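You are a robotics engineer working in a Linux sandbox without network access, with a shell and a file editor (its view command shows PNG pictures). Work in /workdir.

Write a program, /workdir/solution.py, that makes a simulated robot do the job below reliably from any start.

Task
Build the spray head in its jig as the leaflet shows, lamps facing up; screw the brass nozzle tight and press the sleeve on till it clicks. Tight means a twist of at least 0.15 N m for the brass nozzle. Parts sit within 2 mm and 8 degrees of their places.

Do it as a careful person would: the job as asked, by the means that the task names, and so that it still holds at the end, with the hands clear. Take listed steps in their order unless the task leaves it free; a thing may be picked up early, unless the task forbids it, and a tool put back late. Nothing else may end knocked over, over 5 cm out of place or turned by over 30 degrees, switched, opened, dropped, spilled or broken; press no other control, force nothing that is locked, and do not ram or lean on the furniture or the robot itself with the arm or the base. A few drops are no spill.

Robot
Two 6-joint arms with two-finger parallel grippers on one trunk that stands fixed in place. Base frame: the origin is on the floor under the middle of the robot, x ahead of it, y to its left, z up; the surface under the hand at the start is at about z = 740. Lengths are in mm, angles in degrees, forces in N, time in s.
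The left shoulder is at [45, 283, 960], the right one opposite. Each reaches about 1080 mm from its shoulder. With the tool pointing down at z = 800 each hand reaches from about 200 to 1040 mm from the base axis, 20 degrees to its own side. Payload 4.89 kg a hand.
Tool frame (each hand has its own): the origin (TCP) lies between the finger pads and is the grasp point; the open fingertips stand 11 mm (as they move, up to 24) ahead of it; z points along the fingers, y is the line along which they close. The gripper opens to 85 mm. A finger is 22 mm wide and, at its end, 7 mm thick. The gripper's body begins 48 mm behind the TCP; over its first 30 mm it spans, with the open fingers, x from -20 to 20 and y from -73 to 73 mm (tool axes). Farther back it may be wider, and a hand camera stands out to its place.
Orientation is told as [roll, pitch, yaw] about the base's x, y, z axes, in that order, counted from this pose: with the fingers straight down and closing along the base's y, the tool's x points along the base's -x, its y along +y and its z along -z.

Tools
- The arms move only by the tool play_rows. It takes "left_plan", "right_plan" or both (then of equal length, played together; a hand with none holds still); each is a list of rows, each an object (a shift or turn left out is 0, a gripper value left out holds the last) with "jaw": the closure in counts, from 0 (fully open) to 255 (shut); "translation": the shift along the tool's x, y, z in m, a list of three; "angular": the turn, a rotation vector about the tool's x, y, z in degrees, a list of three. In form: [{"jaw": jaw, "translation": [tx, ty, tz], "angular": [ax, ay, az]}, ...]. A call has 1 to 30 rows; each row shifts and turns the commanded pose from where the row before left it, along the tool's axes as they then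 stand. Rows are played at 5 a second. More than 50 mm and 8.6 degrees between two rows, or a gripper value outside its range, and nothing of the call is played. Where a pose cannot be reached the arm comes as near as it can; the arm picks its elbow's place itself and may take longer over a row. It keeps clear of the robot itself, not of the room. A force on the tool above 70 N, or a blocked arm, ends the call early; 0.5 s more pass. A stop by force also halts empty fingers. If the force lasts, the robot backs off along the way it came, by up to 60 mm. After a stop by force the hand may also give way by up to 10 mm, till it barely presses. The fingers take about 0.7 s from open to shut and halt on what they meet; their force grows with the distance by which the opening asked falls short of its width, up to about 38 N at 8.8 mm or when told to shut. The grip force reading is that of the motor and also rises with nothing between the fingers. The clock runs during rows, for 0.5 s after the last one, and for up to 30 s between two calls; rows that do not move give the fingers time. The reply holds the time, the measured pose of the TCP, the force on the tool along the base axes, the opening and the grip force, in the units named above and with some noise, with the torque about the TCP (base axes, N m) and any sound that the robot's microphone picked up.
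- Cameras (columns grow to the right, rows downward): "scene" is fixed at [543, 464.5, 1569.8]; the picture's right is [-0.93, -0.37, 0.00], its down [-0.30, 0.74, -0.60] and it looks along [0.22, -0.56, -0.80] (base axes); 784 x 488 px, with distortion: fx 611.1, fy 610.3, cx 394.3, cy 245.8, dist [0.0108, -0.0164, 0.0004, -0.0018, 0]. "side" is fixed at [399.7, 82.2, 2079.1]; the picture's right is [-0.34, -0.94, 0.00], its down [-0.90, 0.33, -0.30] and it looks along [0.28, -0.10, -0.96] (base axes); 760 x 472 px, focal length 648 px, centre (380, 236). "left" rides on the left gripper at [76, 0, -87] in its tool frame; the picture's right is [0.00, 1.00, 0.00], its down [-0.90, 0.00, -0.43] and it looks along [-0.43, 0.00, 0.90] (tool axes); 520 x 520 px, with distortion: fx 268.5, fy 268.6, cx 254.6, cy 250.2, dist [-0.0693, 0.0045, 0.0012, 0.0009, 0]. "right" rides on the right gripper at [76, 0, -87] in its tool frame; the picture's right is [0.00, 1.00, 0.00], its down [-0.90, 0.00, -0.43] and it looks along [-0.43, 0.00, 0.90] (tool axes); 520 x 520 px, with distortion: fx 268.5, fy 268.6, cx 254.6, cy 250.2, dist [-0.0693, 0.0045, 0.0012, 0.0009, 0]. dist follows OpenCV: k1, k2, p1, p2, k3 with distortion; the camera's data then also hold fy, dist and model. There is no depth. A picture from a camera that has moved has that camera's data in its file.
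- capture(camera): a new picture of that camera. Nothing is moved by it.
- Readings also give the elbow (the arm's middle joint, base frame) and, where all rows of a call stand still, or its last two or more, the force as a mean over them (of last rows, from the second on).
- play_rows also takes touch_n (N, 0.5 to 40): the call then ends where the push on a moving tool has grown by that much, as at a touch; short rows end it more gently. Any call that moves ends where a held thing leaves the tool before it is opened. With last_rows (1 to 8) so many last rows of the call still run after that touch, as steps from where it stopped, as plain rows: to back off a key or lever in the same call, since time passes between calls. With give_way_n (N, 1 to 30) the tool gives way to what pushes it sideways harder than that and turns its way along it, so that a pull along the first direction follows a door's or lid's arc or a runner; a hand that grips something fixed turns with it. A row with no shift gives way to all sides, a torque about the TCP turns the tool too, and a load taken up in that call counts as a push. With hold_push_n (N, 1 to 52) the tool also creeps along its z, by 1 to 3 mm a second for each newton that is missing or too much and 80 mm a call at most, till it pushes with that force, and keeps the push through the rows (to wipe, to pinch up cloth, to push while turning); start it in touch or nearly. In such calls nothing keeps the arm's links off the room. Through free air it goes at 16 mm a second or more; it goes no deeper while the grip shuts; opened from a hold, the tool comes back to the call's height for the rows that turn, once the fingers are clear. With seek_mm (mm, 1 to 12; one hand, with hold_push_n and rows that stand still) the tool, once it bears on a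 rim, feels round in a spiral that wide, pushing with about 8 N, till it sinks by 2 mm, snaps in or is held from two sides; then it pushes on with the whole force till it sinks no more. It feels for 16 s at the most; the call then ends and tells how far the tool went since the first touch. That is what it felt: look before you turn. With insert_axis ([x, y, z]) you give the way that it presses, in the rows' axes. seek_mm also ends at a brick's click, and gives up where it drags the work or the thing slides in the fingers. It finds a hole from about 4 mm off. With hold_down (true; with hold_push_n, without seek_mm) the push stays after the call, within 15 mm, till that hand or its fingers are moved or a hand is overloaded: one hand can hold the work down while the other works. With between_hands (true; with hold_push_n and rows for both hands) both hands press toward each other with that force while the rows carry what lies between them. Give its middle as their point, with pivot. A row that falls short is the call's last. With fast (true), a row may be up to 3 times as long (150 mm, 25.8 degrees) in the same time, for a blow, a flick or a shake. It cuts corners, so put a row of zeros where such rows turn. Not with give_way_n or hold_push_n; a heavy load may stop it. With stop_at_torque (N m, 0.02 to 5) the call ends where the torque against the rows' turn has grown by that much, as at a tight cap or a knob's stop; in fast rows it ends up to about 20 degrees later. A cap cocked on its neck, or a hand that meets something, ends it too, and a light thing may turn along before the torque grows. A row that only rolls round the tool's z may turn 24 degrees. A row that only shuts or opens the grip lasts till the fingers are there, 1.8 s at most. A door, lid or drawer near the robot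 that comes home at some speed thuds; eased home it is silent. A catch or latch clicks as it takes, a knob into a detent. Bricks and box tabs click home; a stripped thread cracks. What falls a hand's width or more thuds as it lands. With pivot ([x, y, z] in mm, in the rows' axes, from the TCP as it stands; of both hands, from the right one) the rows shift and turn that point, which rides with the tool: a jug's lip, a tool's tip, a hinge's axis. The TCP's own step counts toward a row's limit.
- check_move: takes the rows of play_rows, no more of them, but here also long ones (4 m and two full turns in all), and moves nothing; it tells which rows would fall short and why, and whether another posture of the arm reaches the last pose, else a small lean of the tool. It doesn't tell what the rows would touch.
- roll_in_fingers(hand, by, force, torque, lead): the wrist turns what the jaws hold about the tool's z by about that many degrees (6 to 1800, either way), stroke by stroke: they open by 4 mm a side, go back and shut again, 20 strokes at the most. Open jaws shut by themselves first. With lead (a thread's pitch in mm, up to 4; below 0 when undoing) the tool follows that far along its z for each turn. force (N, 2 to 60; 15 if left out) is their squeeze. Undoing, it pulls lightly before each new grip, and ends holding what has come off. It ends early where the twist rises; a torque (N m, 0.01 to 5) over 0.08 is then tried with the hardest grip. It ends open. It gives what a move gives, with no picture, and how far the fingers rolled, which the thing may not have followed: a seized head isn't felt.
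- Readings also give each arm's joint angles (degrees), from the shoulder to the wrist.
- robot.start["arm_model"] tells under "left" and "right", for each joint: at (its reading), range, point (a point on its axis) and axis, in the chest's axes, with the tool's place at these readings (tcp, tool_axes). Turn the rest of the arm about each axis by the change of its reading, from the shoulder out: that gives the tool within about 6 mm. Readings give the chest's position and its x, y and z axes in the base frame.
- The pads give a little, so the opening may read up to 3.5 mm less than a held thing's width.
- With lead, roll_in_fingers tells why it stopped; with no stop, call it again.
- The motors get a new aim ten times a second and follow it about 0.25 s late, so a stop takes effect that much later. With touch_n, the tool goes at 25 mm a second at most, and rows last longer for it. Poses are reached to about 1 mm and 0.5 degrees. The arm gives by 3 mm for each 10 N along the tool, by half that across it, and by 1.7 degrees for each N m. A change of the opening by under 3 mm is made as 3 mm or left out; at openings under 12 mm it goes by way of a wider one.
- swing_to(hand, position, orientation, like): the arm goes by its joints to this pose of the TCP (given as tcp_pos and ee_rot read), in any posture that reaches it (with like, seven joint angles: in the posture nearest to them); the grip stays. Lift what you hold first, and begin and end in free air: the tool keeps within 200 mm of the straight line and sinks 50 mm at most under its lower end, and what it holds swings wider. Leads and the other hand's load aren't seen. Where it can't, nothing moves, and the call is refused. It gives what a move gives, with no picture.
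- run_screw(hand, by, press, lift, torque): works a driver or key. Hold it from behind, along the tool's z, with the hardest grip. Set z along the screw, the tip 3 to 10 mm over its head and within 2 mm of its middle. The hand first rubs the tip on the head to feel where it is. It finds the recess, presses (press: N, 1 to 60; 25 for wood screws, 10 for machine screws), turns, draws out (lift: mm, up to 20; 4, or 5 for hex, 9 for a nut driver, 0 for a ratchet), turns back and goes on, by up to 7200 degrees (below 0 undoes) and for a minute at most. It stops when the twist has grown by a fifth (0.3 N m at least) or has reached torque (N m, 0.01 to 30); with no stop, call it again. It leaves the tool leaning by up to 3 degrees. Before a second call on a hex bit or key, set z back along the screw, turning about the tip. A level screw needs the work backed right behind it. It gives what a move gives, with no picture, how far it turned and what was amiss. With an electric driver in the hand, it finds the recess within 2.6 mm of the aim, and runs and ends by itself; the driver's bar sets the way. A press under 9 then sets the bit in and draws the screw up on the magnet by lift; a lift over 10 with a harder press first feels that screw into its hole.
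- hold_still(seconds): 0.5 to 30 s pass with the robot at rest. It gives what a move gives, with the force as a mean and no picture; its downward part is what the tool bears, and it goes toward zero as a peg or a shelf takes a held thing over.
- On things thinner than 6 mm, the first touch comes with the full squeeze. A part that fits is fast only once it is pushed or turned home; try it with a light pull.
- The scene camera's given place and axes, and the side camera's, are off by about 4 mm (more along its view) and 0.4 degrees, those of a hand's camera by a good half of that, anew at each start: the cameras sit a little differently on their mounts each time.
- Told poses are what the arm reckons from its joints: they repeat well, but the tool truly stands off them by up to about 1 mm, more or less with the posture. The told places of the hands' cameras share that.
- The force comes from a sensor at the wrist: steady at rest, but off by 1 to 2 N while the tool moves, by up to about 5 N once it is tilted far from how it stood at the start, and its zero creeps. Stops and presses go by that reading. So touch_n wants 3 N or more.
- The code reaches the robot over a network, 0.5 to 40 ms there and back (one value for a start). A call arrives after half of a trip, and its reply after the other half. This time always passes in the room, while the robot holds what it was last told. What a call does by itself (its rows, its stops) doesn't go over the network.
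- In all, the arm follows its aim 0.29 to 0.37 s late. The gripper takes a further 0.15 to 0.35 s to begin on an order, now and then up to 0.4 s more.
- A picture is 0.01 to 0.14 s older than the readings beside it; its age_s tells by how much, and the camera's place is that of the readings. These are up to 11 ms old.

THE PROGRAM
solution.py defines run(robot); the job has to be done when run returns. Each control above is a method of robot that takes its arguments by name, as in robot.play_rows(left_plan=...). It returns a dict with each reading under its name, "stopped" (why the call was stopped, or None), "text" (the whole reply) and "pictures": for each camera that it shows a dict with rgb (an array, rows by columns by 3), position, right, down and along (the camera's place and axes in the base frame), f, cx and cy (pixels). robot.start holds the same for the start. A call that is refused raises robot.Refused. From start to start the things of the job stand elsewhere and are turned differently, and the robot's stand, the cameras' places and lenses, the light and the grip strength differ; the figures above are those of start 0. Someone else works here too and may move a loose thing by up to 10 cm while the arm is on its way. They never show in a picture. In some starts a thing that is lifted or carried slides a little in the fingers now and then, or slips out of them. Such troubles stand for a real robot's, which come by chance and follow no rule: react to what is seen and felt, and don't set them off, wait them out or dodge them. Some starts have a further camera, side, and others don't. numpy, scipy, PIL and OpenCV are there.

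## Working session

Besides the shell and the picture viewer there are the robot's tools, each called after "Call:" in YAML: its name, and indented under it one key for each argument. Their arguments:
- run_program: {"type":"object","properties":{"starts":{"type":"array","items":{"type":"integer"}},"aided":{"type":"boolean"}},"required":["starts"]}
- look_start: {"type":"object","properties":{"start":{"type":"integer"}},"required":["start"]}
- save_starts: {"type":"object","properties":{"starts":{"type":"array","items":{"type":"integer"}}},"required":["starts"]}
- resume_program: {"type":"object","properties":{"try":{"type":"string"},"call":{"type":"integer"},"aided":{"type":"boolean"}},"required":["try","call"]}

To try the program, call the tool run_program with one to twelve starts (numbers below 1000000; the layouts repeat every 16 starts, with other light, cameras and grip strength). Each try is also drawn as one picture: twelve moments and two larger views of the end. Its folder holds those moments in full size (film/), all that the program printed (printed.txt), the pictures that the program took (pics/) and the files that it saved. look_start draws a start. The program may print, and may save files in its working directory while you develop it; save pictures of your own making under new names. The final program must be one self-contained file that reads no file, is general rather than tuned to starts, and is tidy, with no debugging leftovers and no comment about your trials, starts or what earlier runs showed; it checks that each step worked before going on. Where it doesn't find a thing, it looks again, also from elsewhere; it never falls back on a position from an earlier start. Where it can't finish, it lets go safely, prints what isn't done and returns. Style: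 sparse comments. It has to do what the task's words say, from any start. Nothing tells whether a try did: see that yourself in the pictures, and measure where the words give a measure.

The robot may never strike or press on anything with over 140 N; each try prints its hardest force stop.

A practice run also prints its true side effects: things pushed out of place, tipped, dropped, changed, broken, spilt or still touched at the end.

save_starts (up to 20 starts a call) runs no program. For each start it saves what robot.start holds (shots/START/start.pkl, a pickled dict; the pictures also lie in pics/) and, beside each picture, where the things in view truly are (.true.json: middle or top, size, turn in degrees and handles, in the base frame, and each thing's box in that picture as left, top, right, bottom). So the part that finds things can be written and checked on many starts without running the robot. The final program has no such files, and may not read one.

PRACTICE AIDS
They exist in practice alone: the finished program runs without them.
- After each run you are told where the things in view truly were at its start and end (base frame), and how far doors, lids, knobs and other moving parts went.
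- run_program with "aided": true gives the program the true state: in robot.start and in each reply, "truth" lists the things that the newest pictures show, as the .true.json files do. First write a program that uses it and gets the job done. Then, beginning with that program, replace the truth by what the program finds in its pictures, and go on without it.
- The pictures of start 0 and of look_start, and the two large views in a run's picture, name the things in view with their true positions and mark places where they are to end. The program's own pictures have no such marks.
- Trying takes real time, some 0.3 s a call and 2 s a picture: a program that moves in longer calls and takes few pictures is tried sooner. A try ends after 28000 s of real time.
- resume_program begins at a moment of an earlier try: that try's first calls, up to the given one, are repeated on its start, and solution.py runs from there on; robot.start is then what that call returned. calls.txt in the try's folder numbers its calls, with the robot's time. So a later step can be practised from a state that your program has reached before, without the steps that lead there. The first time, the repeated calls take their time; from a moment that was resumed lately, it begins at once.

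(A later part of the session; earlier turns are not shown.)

```bash
cd /workdir && ls && wc -l src/*.py solution.py && cat dev/build.sh
```

```text
dev
pics
runs
shots
solution.py
src
start0
   220 src/a_geom.py
   249 src/b_vision.py
   114 src/c_parts.py
   138 src/d_hand.py
   132 src/e_survey.py
   105 src/f_grip.py
   192 src/g_bench.py
   370 src/h_job.py
  1592 solution.py
  3112 total
#!/bin/bash
# build.sh            -> final; build.sh dev [extra.py] -> with logging hook
cd /workdir
if [ "$1" = dev ]; then cat src/*.py $2 dev/hook.py > solution.py; else cat src/*.py | grep -v '^\s*note(' > solution.py; fi
python3 -c "import ast;ast.parse(open('solution.py').read())" && wc -l solution.py
```

```bash
cd /workdir && cat src/g_bench.py
```

```text
# ---------------------------------------------------------------- moving about and looking

CRUISE = 55.0
SURVEYS = [((830, 215), (590, 170)), ((700, 400), (720, 130), (880, 330), (450, 300))]


class Bench:
    """What is known of the things on the table, and the ways to move among them."""

    def __init__(self, robot):
        self.rig = Rig(robot)
        self.hands = self.rig.hands
        self.jig = self.leaflet = self.barred = self.tall = None
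        self.loose, self.built, self.overview = {}, {}, []

    def nearest(self, point):
        return min(self.hands, key=lambda h: norm(h.shoulder - point))

    def obstacles(self, without=None):
        sheet = grid((210, 12, Y), (144, 12, Z)) + Z * 144
        plate, frame = grid((50, 5, X), (55, 5, Y)), grid((26, 4.3, X), (26, 4.3, Y)) + Z * 10
        cloud = [self.tall, self.leaflet.out(sheet), self.jig.out(plate), self.jig.out(frame)]
        cloud += [pose.out(part.skin) for part, pose in {**self.loose, **self.built}.items() if part is not without]
        return np.concatenate(cloud)

    def stack(self, without=None):
        return [(p.round, pose) for p, pose in self.built.items() if p is not without] + [([JIG], self.jig)]

    def fixtures(self):
        return [([LEAFLET], self.leaflet), ([JIG_PLATE], self.jig)] + self.stack()

    def room(self, hand, tool, points, opening):
        """The gap that a hand, with what it holds, would leave to the points."""
        gap = min(*finger_room(tool, opening, points), wrist_room(hand, tool, points))
        if hand.held:
            local = (tool @ hand.held.pose).into(points)
            gap = min(gap, *(s.distance(local).min() for s in hand.held.part.round))
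        return gap

    def altitude(self, hand, tool, opening):
        """How far the lowest point of a hand, with what it holds, would be over the table."""
        points = hand_corners(round(opening)).reshape(-1, 3)
        if hand.held:
            points = np.r_[points, hand.held.pose.out(hand.held.part.skin)]
        return tool.out(points)[:, 2].min() - TABLE

    def route(self, hand, goal, opening):
        """The ends of the lowest clear way across, over where the hand is and over the goal."""
        points, start = self.obstacles(), hand.aim
        for height in range(int(min(start.p[2], goal.p[2])), 1100, 15):
            ends = [Pose(at_height(p.p, max(height, p.p[2])), p.R) for p in (start, goal)]
            if all(self.altitude(hand, p, opening) > CRUISE and self.room(hand, p, points, opening) > 14
                   for p in [ends[0]] + hand.path(ends[1:], 25, ends[0])):
                return ends
        raise Trouble(f"no clear way for the {hand.name} arm")

    def travel(self, hand, goal, opening=None):
        """Up, across and down; the last bit by feel where a stray part could be in the way."""
        widest = max(hand.opening, opening or 0)
        up, over = self.route(hand, goal, widest)
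        near = goal.moved(Z * np.clip(CRUISE - self.altitude(hand, goal, widest), 0, over.p[2] - goal.p[2]))
        if widest > hand.opening + 3 and up.p[2] > hand.aim.p[2] + 5:
            hand.move(up)
        reply = hand.move(up, over, near, opening=opening)
        arrived = not reply["stopped"] and norm(hand.pose.p - near.p) < 5
        if arrived and near.p[2] > goal.p[2] + 1:
            arrived = not hand.move(goal, stride=5, touch_n=8)["stopped"]
        if not arrived:
            hand.move(hand.aim.moved(25 * unit(up.p - hand.aim.p) + Z * 25), stride=15)
            raise Trouble(f"the {hand.name} arm did not get to its place")

    def park(self, hand):
        home = Pose((470, 400 * hand.side, 980), tool_axes(0))
        if norm(hand.pose.p - home.p) > 20:
            self.travel(hand, home, 85.3)

    def look_from(self, hand, tool):
        """Takes an open hand to the nearest pose, drawn back and up from this one, that is free and within reach."""
        points, back = self.obstacles(), unit(at_height(hand.shoulder - tool.p, 0))
        for rise, away in sorted(product(range(0, 121, 20), range(0, 181, 20)), key=sum):
            pose = tool.moved(back * away + Z * rise)
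            if hand.reaches(pose) and self.room(hand, pose, points, 85) > 18 and self.altitude(hand, pose, 85) > 43:
                return self.travel(hand, pose, 85.3)
        raise Trouble("no place to look from")

    def survey(self, stations):
        views = []
        self.rig.move({h: [Pose(at_height(h.aim.p, 1000), h.aim.R)] for h in self.hands if h.aim.p[2] < 960})
        for x, y in stations:
            self.rig.move({h: [Pose((x, y * h.side, 1030 if x > 850 else 1000), tool_axes(0))] for h in self.hands},
                          openings=dict.fromkeys(self.hands, 85.3))
            views += [h.look() for h in self.hands]
        self.overview = views
        if self.jig is None:
            fit = find_jig(views)
            if fit is None or fit.share < 0.7:
                return
            self.jig = Pose(at_height(fit.pose.p, TABLE + 12), turn(Z * heading(fit.pose.R[:, 0])))
            self.leaflet = find_leaflet(views, self.jig)
            self.barred, self.tall = find_tall_things(views, self.jig, self.leaflet)
            note("jig", self.jig.p, fit.score, "leaflet", self.leaflet.p)
        for part in PARTS:
            if part not in self.built:
                self.search(part, views)

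    def locate(self, part, views, spot, reach):
        return locate(part, views, spot, reach, self.fixtures(), norm((spot - self.jig.p)[:2]) < 80)

    def search(self, part, views):
        """Looks for a part all over the views."""
        fits = []
        most = 5 if part.colour == "white" else 3
        for spot in spots(views, part.colour, 2 * part.radius, self.fixtures(), most, self.barred):
            some = best_views(views, spot)
            if some:
                fits.append(self.locate(part, some, spot, 22))
                if fits[-1].score > 0.36 and fits[-1].share > 0.8 and part.colour != "white":
                    break
        best = best_fit(fits)
        note("search", part.name, [(round(f.score, 2), round(f.share, 2)) for f in fits], best and _err(part, best.pose))
        self.loose.pop(part, None)
        if best and best.score > 0.15:
            self.loose[part] = best.pose

    def inspect(self, part):
        """Looks closely, from two sides, where the part was last seen. Gives the views if it is there."""
        spot = self.loose[part].out(part.middle)
        hand = self.nearest(spot)
        self.park(self.rig.other(hand))
        yaw, views = hand.facing(spot), []
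        for side in sorted((-60, 60), key=lambda s: norm(spot + s * level(yaw + 90) - hand.pose.p)):
            place = at_height(spot - 20 * level(yaw) + side * level(yaw + 90), TABLE + 115)
            self.look_from(hand, Pose(place, tool_axes(yaw, -20)))
            views.append(hand.look())
        fit = completed(part, self.locate(part, views, spot, 12), views, self.fixtures())
        note("inspect", part.name, hand.name, fit.score, fit.share, _err(part, fit.pose), yaw)
        if fit.score < 0.22 or fit.share < 0.6:
            return self.search(part, views)
        self.loose[part] = fit.pose
        return views

    def find(self, part):
        surveys = iter(SURVEYS * 2)
        for misses in range(12):
            if part in self.loose and misses % 4 < 3:
                views = self.inspect(part)
                if views:
                    return views
            elif stations := next(surveys, None):
                self.survey(stations)
        raise Trouble(f"the {part.name} is nowhere to be seen")

    def watch(self, hand, height):
        """Brings the other hand's camera to look across the working hand's own."""
        watcher = self.rig.other(hand)
        yaw = heading(hand.aim.R[:, 1]) - 90 + 85 * hand.side
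        R = tool_axes(yaw, -35)
        eye = self.jig.p + Z * (height + 75) - 190 * level(yaw)
        self.look_from(watcher, Pose(eye - R @ watcher.mount.p, R))

    def sight(self, hand, mark, others):
        """A picture, how far off it shows the mark (a built part, or with None the jig), and the line of sight."""
        shapes, pose = (mark.round, self.built[mark]) if mark else ([JIG], self.jig)
        others = [s for s in self.stack() if s[1] is not pose] + list(others)
        view = hand.look()
        shifts = grid((6, 0.7, view.camera.R[:, 0]), (6, 0.7, view.camera.R[:, 1]))
        _, near = best_shift(shapes, pose, [view], shifts, others)
        fit = best_fit(refine(shapes, start, [view], windows, (1.5, 1.5, 1.5, 0.02, 0.02, 0.02 if mark else 0.5), others)
                       for start, windows in ((near, (3, 2, 1.5, 1.5)), (pose, (3, 2, 1.5, 1.5)), (pose, (7, 5, 3, 2, 1.5))))
        note("  sight", view.index, fit.score, fit.share, fit.count, fit.pose.p - pose.p)
        if fit.score < 0.15:
            raise Disturbed("the work in the jig is not seen as it was left")
        seen = pose.out(trace(shapes, fit.pose, view, others).point.mean(0))
        return view, Pose(fit.pose.p - pose.p, fit.pose.R), unit(seen - view.camera.p)

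    def register(self, hand, mark, others=()):
        """Corrects the known place of the work to where this hand sees it."""
        view, off, ray = self.sight(hand, mark, others)
        shift = off.p - ray * off.p[2] / min(ray[2], -0.7)
        view.camera = view.camera.moved(-Z * shift[2])
        self.jig = Pose(self.jig.p + at_height(shift, 0), self.jig.R if mark else turn(Z * heading(off.R[:, 0])))
        self.built = {part: pose.moved(at_height(shift, 0)) for part, pose in self.built.items()}
        return view

    def both_views(self, hand, mark, others):
        """Pictures from both hands that agree on the place of the mark."""
        own = self.register(hand, mark, others)
        view, off, ray = self.sight(self.rig.other(hand), mark, others)
        view.camera = view.camera.moved(ray * (off.p @ ray) - off.p)
        return [own, view]
```

```bash
cd /workdir && cat src/h_job.py
```

```text
# ---------------------------------------------------------------- the job

Held = namedtuple("Held", "part pose")
NUDGES = [np.zeros(3)] * 2 + [0.5 * level(a) for a in (0, 120, 240)] + [0.9 * level(a) for a in (60, 180, 300)]


class Job(Bench):
    def __init__(self, robot):
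        super().__init__(robot)
        self.tight = self.clicked = False
        self.unchecked, self.failed_grips = None, []

    # ------------------------------------------------------------ taking and laying down

    def top(self):
        """The height of what stands in the jig, over the pocket's floor."""
        return max([10] + [pose.p[2] + part.length - self.jig.p[2] for part, pose in self.built.items()])

    def over_jig(self, hand, held, height):
        """The tool's pose that holds a part upright over the jig, with the wrist towards its own arm."""
        centre = self.built.get(BODY, self.jig).p
        yaw = hand.facing(centre) - heading(held.pose.R.T @ Y) + 90
        if held.part.period:
            yaw += wrap(heading(self.jig.R[:, 0]) - yaw, held.part.period)
        return Pose(at_height(centre, self.jig.p[2] + height), turn(Z * yaw)) @ held.pose.inverse()

    def holding(self, part, tool):
        """How a loose part would sit in a hand; one that fits both ways up has its upper end towards the wrist."""
        inside = tool.inverse() @ self.loose[part]
        if part.reversible and inside.axis[2] > 0:
            inside = inside @ Pose(2 * part.middle, turn(X * 180))
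        return Held(part, inside)

    def best_grip(self, found):
        def cost(grip):
            return grip.cost + 12 * sum(norm(grip.tool.p - t.p) < 12 and norm(turn_of(grip.tool.R @ t.R.T)) < 22
                                        for t in self.failed_grips)
        return min((g._replace(cost=cost(g)) for g in found), key=lambda g: g.cost, default=None)

    def grip_to_fit(self, part, views):
        pose, points, found = self.loose[part], self.obstacles(part), []
        pitches = [(0, 0), (-12, 4), (-24, 8), (-36, 13)] if stands(pose) else [(-45, 0), (-52, 2), (-38, 2), (-58, 5)]
        for grip in grips(self.hands, part, pose, pitches, points, views):
            ends = [self.over_jig(grip.hand, self.holding(part, grip.tool), h) for h in (part.rest, self.top() + 30)]
            if all(grip.hand.reaches(end) for end in ends):
                askew = abs(wrap(heading(ends[0].R[:, 1]) - 90 - grip.hand.facing(self.jig.p)))
                found.append(grip._replace(cost=grip.cost + askew / 4))
        return self.best_grip(found)

    def grip_to_move(self, part, views):
        pose = self.loose[part]
        if not stands(pose):
            pitches = [(s * (90 + k), abs(k) / 8) for s in (-1, 1) for k in (0, -15, 15, -30, 30, -45, 45)]
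        elif pose.axis[2] > 0 or part.reversible:
            pitches = [(k, abs(k) / 8) for k in (0, -15, 15, -30, 30, 45)]
        else:
            pitches = [(-118, 0), (180, 30)] if part is LAMP else [(-135, 0), (-127, 2), (180, 30)]
        return self.best_grip(grips(self.hands, part, pose, pitches, self.obstacles(part), views, to_insert=False))

    def take(self, part, grip):
        hand, pose, points = grip.hand, self.loose[part], self.obstacles()
        self.park(self.rig.other(hand))
        back = next((b for b in range(35, 100, 10) if self.room(hand, grip.tool @ Pose(-Z * b), points, grip.opening) > 6
                     and self.altitude(hand, grip.tool @ Pose(-Z * b), grip.opening) > 25), 60)
        self.failed_grips.append(grip.tool)
        self.travel(hand, grip.tool @ Pose(-Z * back), grip.opening)
        view = hand.look()
        _, near = best_shift(part.round, pose, [view], grid((5, 0.7, X), (5, 0.7, Y)), self.fixtures())
        fit = refine(part.round, near, [view], (3, 2, 1.5), (3, 3, 0.3, 1, 1, 2), self.fixtures(), part.middle)
        shift = at_height(fit.pose.out(part.middle) - pose.out(part.middle), 0)
        note("pregrasp", hand.name, grip.cost, back, fit.score, fit.share, shift, _err(part, pose.moved(shift)))
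        if fit.score < 0.18 or fit.share < 0.5:
            raise Trouble(f"the {part.name} is no longer where it was")
        tool = grip.tool.moved(shift)
        self.loose[part] = pose.moved(shift)
        hand.move(tool @ Pose(-Z * back), tool, stride=5, touch_n=6)
        reached = tool.into(hand.pose.p)[2] > -3
        if reached:
            hand.wait(2, opening=0)
        note("gripped", hand.opening, hand.squeeze, tool.into(hand.pose.p)[2])
        if not reached or not -4.5 < hand.opening - part.width < 2.5:
            hand.wait(2, opening=grip.opening)
            hand.move(tool @ Pose(-Z * back), stride=15)
            raise Trouble(f"the fingers did not get hold of the {part.name}")
        inside = self.holding(part, hand.pose).pose
        hand.held = Held(part, inside.moved(-Y * inside.out(Z * np.mean(part.band))[1]))
        del self.loose[part]
        self.unchecked = None
        hand.move(hand.aim.moved(Z * 30), stride=10)
        self.failed_grips.pop()

    def let_go(self, hand):
        part, hand.held = hand.held.part, None
        hand.wait(2, opening=part.width + 12)
        hand.move(hand.aim @ Pose(-Z * 55), stride=15)

    def set_down(self, hand):
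        """Puts the held part on bare table: standing if the grip allows, else lying, or tipped so that it falls face up."""
        part, inside = hand.held
        rise = heading((TOOL_DOWN @ inside.axis)[::2])
        choices = [wrap(rise - goal) for goal in ((90, 14, 166) if part is LAMP else (90, 0, 180))]
        pitch = choices[0] if -46 < choices[0] < 55 else min(choices, key=abs)
        pitch = np.clip(pitch, -46 if part is LAMP or pitch == choices[0] else -33, 62)
        points = self.obstacles()
        spot = bare_spot(self.overview, points, np.array([560, 130 * hand.side, TABLE]))
        ways = []
        for yaw in hand.facing(spot) + np.array([90, -90, 60, -60, 120, -120]):
            tool = Pose((0, 0, 0), tool_axes(yaw, pitch))
            skin, corners = (tool @ inside).out(part.skin), tool.out(hand_corners(round(part.width)))[..., 2].min(1)
            lowest = min(skin[:, 2].min(), corners.min() - 1.5, np.delete(corners, SLIM).min() - 8)
            tool = tool.moved(spot - at_height(skin.mean(0), lowest))
            cost = grip_cost(hand, tool, part.width + 12, points)
            if cost is not None and hand.reaches(tool) and hand.reaches(tool.moved(Z * 80)):
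                ways.append((cost + 0.5 * len(ways), tool))
        if not ways:
            raise Trouble(f"no place to put the {part.name} down")
        tool = min(ways, key=lambda w: w[0])[1]
        note("set down", part.name, rise, pitch, spot)
        self.park(self.rig.other(hand))
        self.travel(hand, tool.moved(Z * 25))
        hand.move(tool, stride=3, touch_n=4)
        self.loose[part] = hand.pose @ inside
        self.let_go(hand)

    # ------------------------------------------------------------ fitting

    def guide(self, part):
        """The built part that this one goes on or into."""
        return {BODY: None, CORE: STRAINER}.get(part, BODY)

    def height(self, hand):
        return (hand.pose @ hand.held.pose).p[2] - self.jig.p[2]

    def measure_held(self, hand):
        """Where the held part is, seen against what it has to fit. It may have slid or swivelled between the pads."""
        part, tool = hand.held.part, hand.pose
        guess = tool @ hand.held.pose
        views = self.both_views(hand, self.guide(part), [(part.shapes, guess)])
        pinch, stack = guess.out(Z * np.mean(part.band)), self.stack()
        shifts = grid((8, 1, tool.R[:, 0]), (2, 1, tool.R[:, 1]), (8, 1, tool.axis))
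        tries = [best_shift(part.round, Pose(pinch, turn(tool.R[:, 1] * k)) @ guess.moved(-pinch), views, shifts, stack)
                 for k in (0, -8, 8, -16, 16, -26, 26)]
        starts = [guess] + [pose for _, pose in sorted(tries, key=lambda t: -t[0])[:2]]
        fit = best_fit(refine(part.round, pose, views, (4, 3, 2, 1.5, 1.5), (3, 3, 3, 4, 4, 4), stack, part.middle)
                       for pose in starts)
        fit = completed(part, fit, views, stack)
        note("  held", fit.score, fit.share, fit.count, "off", fit.pose.p - guess.p, turn_of(fit.pose.R @ guess.R.T), "rel", fit.pose.p - at_height(self.built.get(self.guide(part), self.jig).p, 752), fit.pose.axis[:2])
        if fit.score < 0.18 or fit.share < 0.5 or angle(fit.pose.axis, guess.axis) > 45:
            raise Trouble(f"the {part.name} is not seen in the fingers")
        pose = fit.pose if part.period else Pose(fit.pose.p, swing(guess.axis, fit.pose.axis) @ guess.R)
        hand.held = Held(part, tool.inverse() @ pose)
        return pose

    def centred(self, hand, height):
        """The tool's pose that holds its part straight over its place, at a height over the pocket's floor."""
        part, now = hand.held.part, hand.aim @ hand.held.pose
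        R = swing(now.axis, Z) @ now.R
        if part.period:
            R = turn(Z * wrap(heading(self.jig.R[:, 0]) - heading(R[:, 0]), part.period)) @ R
        centre = self.built.get(self.guide(part), self.jig).p
        return Pose(at_height(centre, self.jig.p[2] + height), R) @ hand.held.pose.inverse()

    def lower(self, hand, height, nudge=0, stride=1.7):
        """Centres the held part and takes it straight down. Tells whether it went freely."""
        before = hand.force[2]
        goals = [self.centred(hand, h).moved(nudge) for h in (self.height(hand), height)]
        reply = hand.move(*goals, stride=stride, touch_n=5)
        note("  lowered", height, self.height(hand), hand.force[2] - before, bool(reply["stopped"]))
        return not reply["stopped"] and hand.force[2] - before < 3

    def insert(self, hand):
        part = hand.held.part
        for _ in range(2):
            self.park(self.rig.other(hand))
            self.travel(hand, self.over_jig(hand, hand.held, self.top() + 17))
            self.watch(hand, part.entry)
            self.measure_held(hand)
            if norm(turn_of(self.centred(hand, 0).R @ hand.aim.R.T)) < 12:
                break
        self.lower(hand, part.entry + 4, stride=4)
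        for nudge in NUDGES:
            self.measure_held(hand)
            # The thin ring would swivel in the fingers before a catch is felt, so its start is checked by eye.
            if part is not LAMP or (self.lower(hand, part.entry - 2.2, nudge) and angle(self.measure_held(hand).axis, Z) < 5):
                self.lower(hand, part.rest - 1.5, nudge)
                if self.height(hand) < part.guided:
                    return
            note("  CAUGHT", part.name)
            hand.move(hand.aim.moved(Z * 6), stride=3)
        raise Trouble(f"the {part.name} does not go in")

    def face_work(self, hand, height):
        self.park(self.rig.other(hand))
        self.look_from(hand, Pose(self.jig.p + Z * (max(self.top(), height) + 65), tool_axes(hand.facing(self.jig.p))))
        self.watch(hand, height)

    def on_work(self, hand, part):
        """Looks for a part in its place, else higher up and askew on the work. Gives its fit or None, and the views."""
        def place():
            return Pose(self.built.get(BODY, self.jig).p + Z * part.rest, self.jig.R)
        views = self.both_views(hand, None if part is BODY else BODY, [(part.shapes, place())])
        stack, span = self.stack(part), (max(self.top(), part.entry) - part.rest) / 2 + 2
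        lowest = NOZZLE_HOME - part.rest if part is NOZZLE else 0
        searches = [([np.zeros(3)], grid((1, 1, X), (1, 1, Y), (4, 0.5, Z)) + Z * (lowest + 2.5), 1),
                    ([np.zeros(3)] + [level(a) * 20 for a in range(0, 360, 45)],
                     grid((4, 1, X), (4, 1, Y), (span, 1, Z)) + Z * (span + 3), 5)]
        for leans, shifts, slack in searches:
            tries = [best_shift(part.round, Pose(place().p, turn(lean) @ self.jig.R), views, shifts, stack) for lean in leans]
            fit = best_fit(refine(part.round, pose, views, (3, 2, 1.5, 1.5), (1, 1, 1, slack, slack, 1), stack, part.middle)
                           for _, pose in sorted(tries, key=lambda t: -t[0])[:3])
            fit = completed(part, fit, views, stack)
            note("  on work", part.name, fit.score, fit.share, fit.count, fit.pose.p - self.jig.p, fit.pose.axis[:2], _truth.get(part.name, {}).get("foot_top_z"), _truth.get(part.name, {}).get("tilt"), _truth.get(part.name, {}).get("yaw"))
            if fit.score > 0.25 and fit.share > 0.62 and fit.count > 25:
                return fit, views
        return None, views

    def check(self, hand, part):
        """Counts a part as built if it is seen in its place. Gives the views if it is seen on the work at all."""
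        fit, views = self.on_work(hand, part)
        if fit is None:
            self.loose.setdefault(part, part.placed(at_height(self.jig.p - X * 45, TABLE + 20), Z))
            return None
        rise, lean = fit.pose.p[2] - self.jig.p[2] - part.rest, angle(fit.pose.axis, Z)
        # A lamp ring that hangs just short is taken down by the lens ring, whose own height is checked.
        if (rise < 8 and lean < 20) if part is LAMP else (rise < 2.5 and lean < 8):
            self.built[part] = Pose(at_height(fit.pose.p, self.jig.p[2] + part.rest), self.jig.R)
            self.loose.pop(part, None)
            self.unchecked = None
        else:
            self.loose[part] = fit.pose
        return views

    def fit(self, part):
        views = None
        if self.unchecked is part:
            hand = self.nearest(self.jig.p)
            self.face_work(hand, part.entry)
            views = self.check(hand, part)
            if part in self.built:
                return
        for moves in range(4):
            views = views or self.find(part)
            grip = self.grip_to_fit(part, views)
            note("grip", grip and grip.cost)
            if grip and grip.cost < 30 + 15 * moves:
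                break
            other = self.grip_to_move(part, views)
            note("move grip", other and other.cost)
            if grip and (not other or other.cost > grip.cost - 10):
                break
            if not other or moves == 3:
                raise Trouble(f"the {part.name} cannot be gripped where it lies")
            self.take(part, other)
            self.set_down(other.hand)
            views = None
        self.take(part, grip)
        self.insert(grip.hand)
        self.unchecked = part
        self.let_go(grip.hand)
        self.check(grip.hand, part)
        if part not in self.built:
            raise Trouble(f"the {part.name} is not seen in its place")

    # ------------------------------------------------------------ fastening

    def come_down_on(self, part, opening, height):
        """Brings a hand's fingertips, centred on a built part, down to a height on it or to a touch."""
        hand = self.nearest(self.jig.p)
        self.park(self.rig.other(hand))
        R = tool_axes(hand.facing(self.jig.p))

        def tips_at(h):
            return Pose(self.built[part].p + Z * (h + fingertip(opening)), R)
        self.travel(hand, tips_at(part.length + 25), opening)
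        self.register(hand, part)
        hand.move(tips_at(part.length + 25), tips_at(height), stride=4, touch_n=5)
        return hand, hand.pose.p[2] - tips_at(0).p[2]

    def tighten(self):
        hand, tips = self.come_down_on(NOZZLE, 38, 18)
        stopped = False
        for _ in range(5 if tips < 22 else 0):
            reply = hand.call("roll_in_fingers", by=1500, force=15, torque=NOZZLE_TWIST, lead=NOZZLE_LEAD)
            stopped = "torque asked for" in (reply["stopped"] or "")
            if stopped:
                break
        hand.move(hand.aim.moved(Z * 55), stride=15)
        self.face_work(hand, NOZZLE.entry)
        fit, _ = self.on_work(hand, NOZZLE)
        if not (stopped and fit and fit.pose.p[2] - self.jig.p[2] < NOZZLE_HOME + 2):
            raise Disturbed("the brass nozzle is not screwed down tight")
        self.built[NOZZLE] = Pose(self.built[BODY].p + Z * NOZZLE_HOME)
        self.tight = True

    def press(self):
        hand, tips = self.come_down_on(SLEEVE, 33, SLEEVE.length - 4)
        for push in (32, 42, 50) if abs(tips - SLEEVE.length) < 4 else ():
            self.clicked = bool(hand.wait(10, hold_push_n=push).get("heard"))
            if self.clicked:
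                break
        # The arm has given under the push, so the first of the way up only takes the load off.
        hand.move(hand.aim.moved(Z * (4 + 0.3 * max(hand.force[2], 0))), stride=5)
        hand.wait(2, opening=50)
        hand.move(hand.aim.moved(Z * 45), stride=15)
        if not self.clicked:
            raise Disturbed("the head sleeve did not click")

    # ------------------------------------------------------------ keeping going

    def steps_left(self):
        steps = []
        for part in PARTS:
            if part not in self.built:
                steps.append((f"fit the {part.name}", partial(self.fit, part)))
            if part is NOZZLE and not self.tight:
                steps.append(("screw the brass nozzle tight", self.tighten))
        return steps + [("press the head sleeve on", self.press)] * (not self.clicked)

    def free_hands(self):
        """Notes where a part has fallen, and lays down one that is still held."""
        for hand in self.hands:
            if hand.lost_its_part():
                part, inside = hand.held
                fell = (hand.pose @ inside).out(part.middle)
                self.loose[part], hand.held = part.placed(at_height(fell, TABLE + part.radius), X), None
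                if norm((fell - self.jig.p)[:2]) < 25:
                    self.unchecked = part
                hand.move(hand.aim.moved(Z * 40), stride=15)
        for hand in self.hands:
            if hand.held:
                self.set_down(hand)

    def attempt(self, *actions):
        try:
            for action in actions:
                action()
            return True
        except (Trouble, self.rig.robot.Refused) as trouble:
            print(f"Setback: {trouble}.")
            note("TROUBLE", trouble)
            if isinstance(trouble, Disturbed) and self.built:
                self.unchecked = self.built.popitem()[0]
                self.tight = self.tight and NOZZLE in self.built
            return False

    def work(self):
        setbacks = Counter()
        while steps := self.steps_left():
            name, step = steps[0]
            if setbacks[name] >= 8:
                return
            look_afresh = [partial(self.survey, SURVEYS[0])] * (setbacks[name] % 3 == 2)
            setbacks[name] += not self.attempt(self.free_hands, *look_afresh, step)

    def leave(self):
        if not any(self.attempt(self.free_hands) for _ in range(3)):
            self.attempt(*(partial(self.let_go, hand) for hand in self.hands if hand.held))
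        for hand in self.hands if self.jig else ():
            if not self.attempt(partial(self.park, hand)):
                self.attempt(partial(hand.move, hand.aim.moved(Z * 100)))


def run(robot):
    job = Job(robot)
    job.work()
    job.leave()
    left = [name for name, _ in job.steps_left()]
    print("Not done: " + "; ".join(left) + "." if left else "The spray head is built.")
```

```bash
cd /workdir && cat src/a_geom.py src/b_vision.py
```

```text
"""Builds the spray head in its jig. Millimetres and degrees, base frame unless told otherwise."""
from collections import Counter, namedtuple
from functools import lru_cache, partial
from itertools import product

import cv2
import numpy as np
from scipy.spatial.transform import Rotation

TABLE = 740.0
X, Y, Z = np.eye(3)
TOOL_DOWN = np.diag([-1.0, 1.0, -1.0])


class Trouble(Exception):
    """A step did not work; looking again and repeating it may help."""


class Disturbed(Trouble):
    """What was built may no longer be in its place."""


# ---------------------------------------------------------------- geometry

def norm(v):
    return np.linalg.norm(v, axis=-1)


def unit(v):
    v = np.asarray(v, float)
    return v / np.maximum(norm(v), 1e-9)[..., None]


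def turn(rotvec):
    return Rotation.from_rotvec(rotvec, degrees=True).as_matrix()


def turn_of(R):
    return Rotation.from_matrix(R).as_rotvec(degrees=True)


def angle(a, b):
    return float(np.degrees(np.arccos(np.clip(unit(a) @ unit(b), -1, 1))))


def swing(a, b):
    """The shortest rotation that takes direction a to direction b."""
    axis = np.cross(a, b)
    if norm(axis) < 1e-6:
        axis = np.cross(a, X if abs(a[0]) < 0.9 else Y)
    return turn(unit(axis) * angle(a, b))


def wrap(a, period=360.0):
    return (a + period / 2) % period - period / 2


def heading(v):
    return float(np.degrees(np.arctan2(v[1], v[0])))


def level(yaw):
    return turn(Z * yaw)[:, 0]


def at_height(p, z):
    return np.array([p[0], p[1], z], float)


def tool_axes(yaw, pitch=0.0):
    """Fingers down; a negative pitch swings them towards the heading and lowers the camera."""
    return turn(Z * yaw) @ turn(Y * pitch) @ TOOL_DOWN


class Pose:
    def __init__(self, p, R=np.eye(3)):
        self.p, self.R = np.array(p, float), np.array(R, float)

    def __matmul__(self, other):
        return Pose(self.p + self.R @ other.p, self.R @ other.R)

    def inverse(self):
        return Pose(-self.R.T @ self.p, self.R.T)

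    def out(self, points):
        return np.asarray(points) @ self.R.T + self.p

    def into(self, points):
        return (np.asarray(points) - self.p) @ self.R

    def moved(self, shift):
        return Pose(self.p + shift, self.R)

    def spun(self, degrees):
        return Pose(self.p, self.R @ turn(Z * degrees))

    @property
    def axis(self):
        return self.R[:, 2]


# ---------------------------------------------------------------- shapes

Edges = namedtuple("Edges", "point tangent face_a face_b colour")


class Box:
    def __init__(self, low, high, colour="dark", yaw=0.0):
        low, high = np.minimum(low, high), np.maximum(low, high)
        self.frame = Pose((0, 0, 0), turn(Z * yaw)) @ Pose((low + high) / 2)
        self.half, self.colour = (high - low) / 2, colour
        rows = []
        for i in range(3):
            e, a, b = np.roll(np.eye(3), -i, axis=0)
            count = int(np.clip(self.half[i], 2, 16))
            for s in ((np.arange(count) + 0.5) / count * 1.8 - 0.9):
                for fa, fb in ((a, b), (a, -b), (-a, b), (-a, -b)):
                    rows.append(((s * e + fa + fb) * self.half, e, fa, fb))
        point, *directions = np.array(rows).transpose(1, 0, 2)
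        self.fixed = Edges(self.frame.out(point), *(d @ self.frame.R.T for d in directions),
                           np.full(len(point), colour))

    def edges(self, eye):
        return self.fixed

    def hides(self, points, eye, margin):
        start = self.frame.into(points)
        ray = self.frame.into(eye) - start
        ray[np.abs(ray) < 1e-9] = 1e-9
        a, b = (-self.half - margin - start) / ray, (self.half + margin - start) / ray
        near, far = np.minimum(a, b).max(1), np.maximum(a, b).min(1)
        return (near < far) & (far > 0) & (near < 1)

    def distance(self, points):
        return norm(np.maximum(np.abs(self.frame.into(points)) - self.half, 0))


class Lathe:
    """A turned solid: a closed (radius, height) outline, running up the outside and down the bore."""
    CELL = 0.1

    def __init__(self, outline, colour, z=0.0):
        self.outline = np.array(outline, float) + (0, z)
        self.colour = colour
        along = unit(np.roll(self.outline, -1, axis=0) - self.outline)
        self.normals = np.c_[along[:, 1], -along[:, 0]]
        self.low, self.high = self.outline[:, 1].min(), self.outline[:, 1].max()
        self.radius = self.outline[:, 0].max()
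        rims = []
        for i, (r, h) in enumerate(self.outline):
            if r > 0 and along[i - 1, 0] * along[i, 1] - along[i - 1, 1] * along[i, 0] > 0.05:
                t = np.linspace(0, 2 * np.pi, int(np.clip(4 * r, 16, 48)), endpoint=False)
                radial = np.c_[np.cos(t), np.sin(t), 0 * t]
                rims.append([radial * r + Z * h, np.cross(Z, radial)]
                            + [radial * n[0] + Z * n[1] for n in (self.normals[i - 1], self.normals[i])])
        self.rims = [np.concatenate(column) for column in zip(*rims)]
        cells = np.round((self.outline - (0, self.low - 2)) / self.CELL).astype(np.int32)
        solid = np.zeros((cells[:, 1].max() + 21, cells[:, 0].max() + 21), np.uint8)
        cv2.fillPoly(solid, [cells], 1)
        self.depth = (cv2.distanceTransform(solid, cv2.DIST_L2, 3)
                      - cv2.distanceTransform(1 - solid, cv2.DIST_L2, 3)) * self.CELL

    def edges(self, eye):
        columns = [[c] for c in self.rims]
        away, towards = np.hypot(eye[0], eye[1]), np.arctan2(eye[1], eye[0])
        for a, b, n in zip(self.outline, np.roll(self.outline, -1, axis=0), self.normals):
            if n[0] < 0.1:
                continue
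            cosine = (n @ a - n[1] * eye[2]) / (n[0] * away + 1e-9)
            if abs(cosine) >= 1:
                continue
            count = int(np.clip(norm(b - a) / 1.3, 1, 20))
            rh = a + (b - a) * ((np.arange(count) + 0.5) / count)[:, None]
            for t in towards + np.arccos(cosine) * np.array([-1, 1]):
                radial = np.array([np.cos(t), np.sin(t), 0])
                face = radial * n[0] + Z * n[1]
                sight = unit(eye - radial * a[0] - Z * a[1])
                columns[0].append(rh[:, :1] * radial + rh[:, 1:] * Z)
                for column, v in zip(columns[1:], (Z * n[0] - radial * n[1], face + 0.3 * sight, face - 0.3 * sight)):
                    column.append(np.tile(v, (count, 1)))
        columns = [np.concatenate(c) for c in columns]
        return Edges(*columns, np.full(len(columns[0]), self.colour))

    def hides(self, points, eye, margin):
        ray = unit(eye - points)
        reach = np.hypot(self.radius, (self.high - self.low) / 2) + 1
        nearest = ((Z * (self.low + self.high) / 2 - points) * ray).sum(1)
        steps = np.maximum(nearest[:, None] + np.arange(-reach, reach, 1.0), 0.4)
        q = points[:, None] + ray[:, None] * steps[..., None]
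        col = np.minimum(np.hypot(q[..., 0], q[..., 1]) / self.CELL, self.depth.shape[1] - 1)
        row = np.clip((q[..., 2] - self.low + 2) / self.CELL, 0, self.depth.shape[0] - 1)
        return (self.depth[(row + 0.5).astype(int), (col + 0.5).astype(int)] > -margin).any(1)

    def distance(self, points):
        radial = np.maximum(np.hypot(points[:, 0], points[:, 1]) - self.radius, 0)
        return np.hypot(radial, np.maximum(np.maximum(self.low - points[:, 2], points[:, 2] - self.high), 0))


def tube(outer, inner, low, high, colour):
    return Lathe([(inner, low), (outer, low), (outer, high), (inner, high)], colour)


def fingertip(opening):
    """How far the fingertips stand ahead of the TCP."""
    return float(np.interp(opening, (0, 9, 15, 25, 35, 45, 65, 75, 85.3),
                           (24.3, 24.5, 24.4, 24.0, 23.1, 21.8, 17.8, 14.8, 11.0)))


def pads(opening):
    tip, half = fingertip(opening), opening / 2
    return [Box((-11, s * half, tip - 37), (11, s * (half + 7), tip)) for s in (-1, 1)]


def gripper(opening):
    tip, half = fingertip(opening), opening / 2
    shapes = pads(opening) + [Box((-20, -half - 42, -80), (20, half + 42, -48)), Box((-42, -42, -170), (42, 42, -72))]
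    for s in (-1, 1):
        shapes += [Box((-8, s * (half + 7), tip - 37), (8, s * (half + 13), tip - 6)),
                   Box((-14, s * (half + 3), -52), (14, s * (half + 30), tip - 33))]
    return shapes


# ---------------------------------------------------------------- pictures

TABLE_COLOUR = np.array([140.0, 107.0, 84.0])


def ramp(x, low, high):
    return np.clip((x - low) / (high - low), 0, 1)


def chroma(image):
    log = np.log(image + 8)
    return log[..., 0] - log[..., 1], log[..., 2] - log[..., 1], image[..., 1]


COLOURS = {
    "red": lambda u, v, g: ramp(u + 0.6 * np.minimum(v, 0.1), 0.28, 0.48),
    "green": lambda u, v, g: ramp(-u, 0.08, 0.26) * ramp(-v, 0.10, 0.24),
    "mint": lambda u, v, g: ramp(-u, 0.05, 0.13) * ramp(-v - 0.6 * u, -0.02, 0.05) * ramp(v, -0.24, -0.16) * ramp(g, 40, 60),
    "gold": lambda u, v, g: ramp(-v - u, 0.14, 0.36) * ramp(u, -0.06, 0.04),
    "blue": lambda u, v, g: ramp(v, 0.14, 0.32),
    "white": lambda u, v, g: ramp(u - v, 0.40, 0.26) * ramp(np.abs(u + v), 0.20, 0.10) * ramp(u - v, -0.16, -0.08) * ramp(g, 55, 85),
    "steel": lambda u, v, g: ramp(u - v, 0.44, 0.32) * ramp(np.abs(u + v), 0.24, 0.14) * ramp(g, 160, 120),
    "dark": lambda u, v, g: ramp(u - v, 0.44, 0.30) * ramp(g, 150, 110),
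    "card": lambda u, v, g: ramp(-v, 0.33, 0.41) * ramp(-v, 0.95, 0.8) * ramp(u, 0.12, 0.2) * ramp(g, 50, 70),
    "table": lambda u, v, g: ramp(u - v, 0.34, 0.42) * ramp(np.abs(u + v), 0.18, 0.12) * ramp(g, 150, 135),
}


def sample(image, at):
    flat = at.reshape(-1, 2).astype(np.float32)
    padded = np.pad(flat, ((0, -len(flat) % 1000), (0, 0))).reshape(-1, 1000, 2)
    values = cv2.remap(image, padded, None, cv2.INTER_LINEAR, borderMode=cv2.BORDER_REPLICATE)
    return values.reshape(-1, *image.shape[2:])[:len(flat)].reshape(*at.shape[:-1], *image.shape[2:])


class View:
    """A picture, colour-balanced on the table top, with its camera and the grippers that stand in its way."""

    def __init__(self, picture, camera, blockers=()):
        self.camera, self.blockers = camera, list(blockers)
        self.focal = np.array([picture["f"], picture.get("fy", picture["f"])], float)
        self.centre = np.array([picture["cx"], picture["cy"]], float)
        self.dist = np.array(picture.get("dist", np.zeros(5)), float)
        raw = np.asarray(picture["rgb"], np.float32)
        self.size = np.array(raw.shape[1::-1])
        few = cv2.blur(raw, (5, 5))[::4, ::4]
        u, v, g = chroma(few)
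        brown = (u > 0.12) & (u < 0.38) & (v < -0.10) & (v > -0.36) & (g > 45)
        gain = TABLE_COLOUR / np.median(few[brown], axis=0) if brown.sum() > 300 else np.ones(3)
        self.clipped = raw.min(2) > 243
        self.image = (raw * gain).astype(np.float32)
        self.image[self.clipped] = self.image[self.clipped].mean(1, keepdims=True)
        self.chroma = chroma(cv2.GaussianBlur(self.image, (0, 0), 0.6))
        self.layers = {}

    def layer(self, colour):
        """The picture with a fourth channel: how much each pixel looks like that colour."""
        if colour not in self.layers:
            self.layers[colour] = np.dstack([self.image, COLOURS[colour](*self.chroma)]).astype(np.float32)
        return self.layers[colour]

    def project(self, points):
        q = self.camera.into(points)
        xy = np.clip(q[..., :2] / np.maximum(q[..., 2:], 1e-3), -1.6, 1.6)
        x, y = xy[..., 0], xy[..., 1]
        k1, k2, p1, p2, k3 = self.dist
        r2 = x * x + y * y
        bend = np.stack([2 * p1 * x * y + p2 * (r2 + 2 * x * x), p1 * (r2 + 2 * y * y) + 2 * p2 * x * y], -1)
        return (xy * (1 + r2 * (k1 + r2 * (k2 + r2 * k3)))[..., None] + bend) * self.focal + self.centre

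    def on_level(self, pixels, z):
        """Where the rays through these pixels meet the height z."""
        flat = (np.asarray(pixels, float).reshape(-1, 1, 2) - self.centre) / self.focal
        xy = cv2.undistortPoints(flat, np.eye(3), self.dist).reshape(-1, 2)
        ray = np.c_[xy, np.ones(len(xy))] @ self.camera.R.T
        points = self.camera.p + ray * ((z - self.camera.p[2]) / np.minimum(ray[:, 2], -0.02))[:, None]
        return points.reshape(*np.shape(pixels)[:-1], 3)

    def scale(self, point):
        """Pixels per millimetre at a point."""
        return self.focal[0] / max(self.camera.into(point)[2], 1.0)

    def sees(self, points, others=()):
        pixels = self.project(points)
        seen = ((pixels > 4) & (pixels < self.size - 5)).all(1) & (self.camera.into(points)[:, 2] > 10)
        for shapes, pose in [*self.blockers, *others]:
            local, eye = pose.into(points), pose.into(self.camera.p)
            for shape in shapes:
                seen &= ~shape.hides(local, eye, 0.7)
        return seen


# ---------------------------------------------------------------- fitting shapes to edges

Trace = namedtuple("Trace", "point pixel normal outline colour")
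Fit = namedtuple("Fit", "pose score share count")


def best_fit(fits):
    return max(fits, key=lambda f: f.score * np.sqrt(f.share), default=None)


def trace(shapes, pose, view, others=()):
    """The edges that a thing at this pose would show, with normals that point off the thing."""
    eye = pose.into(view.camera.p)
    e = Edges(*(np.concatenate(c) for c in zip(*(s.edges(eye) for s in shapes))))
    sight = unit(eye - e.point)
    a, b = (sight * e.face_a).sum(1), (sight * e.face_b).sum(1)
    keep = np.flatnonzero(np.maximum(a, b) > 0)
    for shape in shapes:
        keep = keep[~shape.hides(e.point[keep], eye, -0.18)]
    keep = keep[view.sees(pose.out(e.point[keep]), others)]
    e = Edges(*(c[keep] for c in e))
    pixel = view.project(pose.out(e.point))
    tangent = unit(view.project(pose.out(e.point + 0.1 * e.tangent)) - pixel)
    normal = tangent[:, ::-1] * (1, -1)
    outward = view.project(pose.out(e.point + 0.1 * (e.face_a + e.face_b))) - pixel
    normal *= np.where((normal * outward).sum(1) < 0, -1, 1)[:, None]
    return Trace(e.point, pixel, normal, np.minimum(a, b)[keep] <= 0, e.colour)


def read_across(view, t, pixels):
    values = np.zeros((*pixels.shape[:-1], 4), np.float32)
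    for colour in set(t.colour):
        pick = t.colour == colour
        values[pick] = sample(view.layer(colour), pixels[pick])
    return values


def evidence(inner, outer, outline):
    """How much the colours on two sides speak for an edge of the thing between them (0 to 1)."""
    step = norm(inner[..., :3] - outer[..., :3])
    step = step / (step + 14 + 0.1 * np.minimum(inner[..., 1], outer[..., 1]))
    mine, beyond = inner[..., 3], outer[..., 3]
    return step * np.where(outline, (0.1 + 0.9 * mine) * (1 - 0.55 * beyond), 0.1 + 0.4 * np.maximum(mine, beyond))


def nearest_edges(view, t, window):
    """For each traced point: the offset in pixels to the best edge across it, and that edge's weight."""
    reach = int(2 * window) + 5
    offsets = np.arange(-reach, reach + 1) * 0.5
    v = read_across(view, t, t.pixel[:, None] + t.normal[:, None] * offsets[:, None])
    slope = norm(v[:, 2:, :3] - v[:, :-2, :3])
    slope = (slope[:, :-2] + 2 * slope[:, 1:-1] + slope[:, 2:])[:, 1:-1]
    before, here, after = slope[:, :-2], slope[:, 1:-1], slope[:, 2:]
    offsets = offsets[4:-4]
    weight = evidence(v[:, :-8], v[:, 8:], t.outline[:, None]) * ((here >= before) & (here > after))
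    weight *= here / (here + 25)
    best = np.argmax(weight * np.exp(-0.5 * (offsets / (0.7 * window)) ** 2), axis=1)
    before, here, after, weight = (c[np.arange(len(best)), best] for c in (before, here, after, weight))
    fine = np.clip(0.5 * (before - after) / np.minimum(before - 2 * here + after, -1e-6), -0.5, 0.5)
    return offsets[best] + 0.5 * fine, weight


def refine(shapes, pose, views, windows=(5, 3, 2, 1.5), slack=(8, 8, 8, 15, 15, 15), others=(), pivot=None):
    """Fits the pose to the edges in the views. slack: how far (mm, degrees; base axes) it may plausibly be off."""
    start, slack = pose, np.array(slack, float)
    pivot = np.zeros(3) if pivot is None else pivot
    for window in windows:
        matches = []
        for view in views:
            t = trace(shapes, pose, view, others)
            if len(t.point):
                offset, weight = nearest_edges(view, t, window)
                matches.append((view, t, t.pixel + t.normal * offset[:, None], weight))
        if not matches:
            return Fit(start, 0.0, 0.0, 0)
        weight = np.concatenate([m[3] for m in matches])
        for _ in range(3):
            middle, rows, errors = pose.out(pivot), [], []
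            for view, t, goal, _ in matches:
                points = pose.out(t.point)
                pixel = view.project(points)
                slope = np.stack([((view.project(points + 0.1 * e) - pixel) * t.normal).sum(1) * 10 for e in (X, Y, Z)], 1)
                rows.append(np.c_[slope, np.radians(np.cross(points - middle, slope))])
                errors.append(((goal - pixel) * t.normal).sum(1))
            J, error = np.concatenate(rows), np.concatenate(errors)
            w = 6 * weight / (1 + (error / (0.3 * window)) ** 2)
            drift = np.r_[middle - start.out(pivot), turn_of(pose.R @ start.R.T)]
            step = np.linalg.solve(J.T @ (J * w[:, None]) + np.diag(slack ** -2), J.T @ (w * error) - drift / slack ** 2)
            R = turn(step[3:]) @ pose.R
            pose = Pose(middle + step[:3] - R @ pivot, R)
    outline = np.concatenate([m[1].outline for m in matches])
    support = weight * np.exp(-0.5 * (error / 0.7) ** 2)
    return Fit(pose, float(support.sum() / (outline.sum() + 0.4 * (~outline).sum() + 8)),
               float((support[outline] > 0.06).sum() / max(outline.sum(), 1)), int(outline.sum()))


def best_shift(shapes, pose, views, shifts, others=(), gap=2.0):
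    """The shift that lays the thing's outline best on the pictures, and its score."""
    total, count = np.zeros(len(shifts)), 8
    for view in views:
        t = trace(shapes, pose, view, others)
        keep = np.flatnonzero(t.outline)
        t = Trace(*(c[keep[::1 + len(keep) // 70]] for c in t))
        if len(t.point):
            points = pose.out(t.point)
            slope = np.stack([view.project(points + e) - t.pixel for e in (X, Y, Z)], 1)
            pixels = t.pixel[:, None] + shifts @ slope
            across = gap * t.normal[:, None]
            total += evidence(read_across(view, t, pixels - across), read_across(view, t, pixels + across), True).sum(0)
            count += len(t.point)
    best = int(np.argmax(total))
    return total[best] / count, pose.moved(shifts[best])


def grid(*spans):
    """All shifts within (reach, step, direction) spans."""
    shifts = np.zeros((1, 3))
    for reach, step, direction in spans:
        line = np.arange(-int(reach / step), int(reach / step) + 1)[:, None] * step * np.asarray(direction)
        shifts = (shifts[:, None] + line).reshape(-1, 3)
    return shifts


OUTLINE_OFFSET = np.array([-1.0, 0.4, -0.2])


class Fingertips:
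    """The clean outline of the open fingertips, as the hand's own camera sees it."""

    def __init__(self, half=42.65, tip=10.5, width=9.7, thick=8.4):
        rows = []
        for s in (-1, 1):
            for k in np.linspace(0.1, 0.9, 8):
                rows += [((width * (2 * k - 1), s * half, tip), X, -s * Y, Z),
                         ((-width, s * half, tip - 25 * k), Z, -s * Y, -X),
                         ((width, s * (half + thick * k), tip), Y, X, Z),
                         ((width, s * (half + thick), tip - 12 * k), Z, X, s * Y)]
        self.fixed = Edges(*np.array(rows, float).transpose(1, 0, 2), np.full(len(rows), "dark"))

    def edges(self, eye):
        return self.fixed

    def hides(self, points, eye, margin):
        return np.zeros(len(points), bool)


def calibrate_mount(picture, told):
    """Where the camera sits on the hand, from a picture of its fully open fingers."""
    view, shapes = View(picture, told), [Fingertips()]
    along = unit(Z * 10 - told.p)
    across = grid((7, 0.7, np.cross(Y, along)), (7, 0.7, Y))
    tries = [best_shift(shapes, Pose(along * k), [view], across) for k in np.arange(-12, 12.1, 1.5)]
    best = best_fit(refine(shapes, pose, [view], (3, 2, 1.5, 1.5), (4, 4, 4, 0.15, 0.15, 0.15))
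                    for _, pose in sorted(tries, key=lambda t: -t[0])[:3])
    return (best.pose.inverse() @ told).moved(OUTLINE_OFFSET) if best.share > 0.5 else told
```

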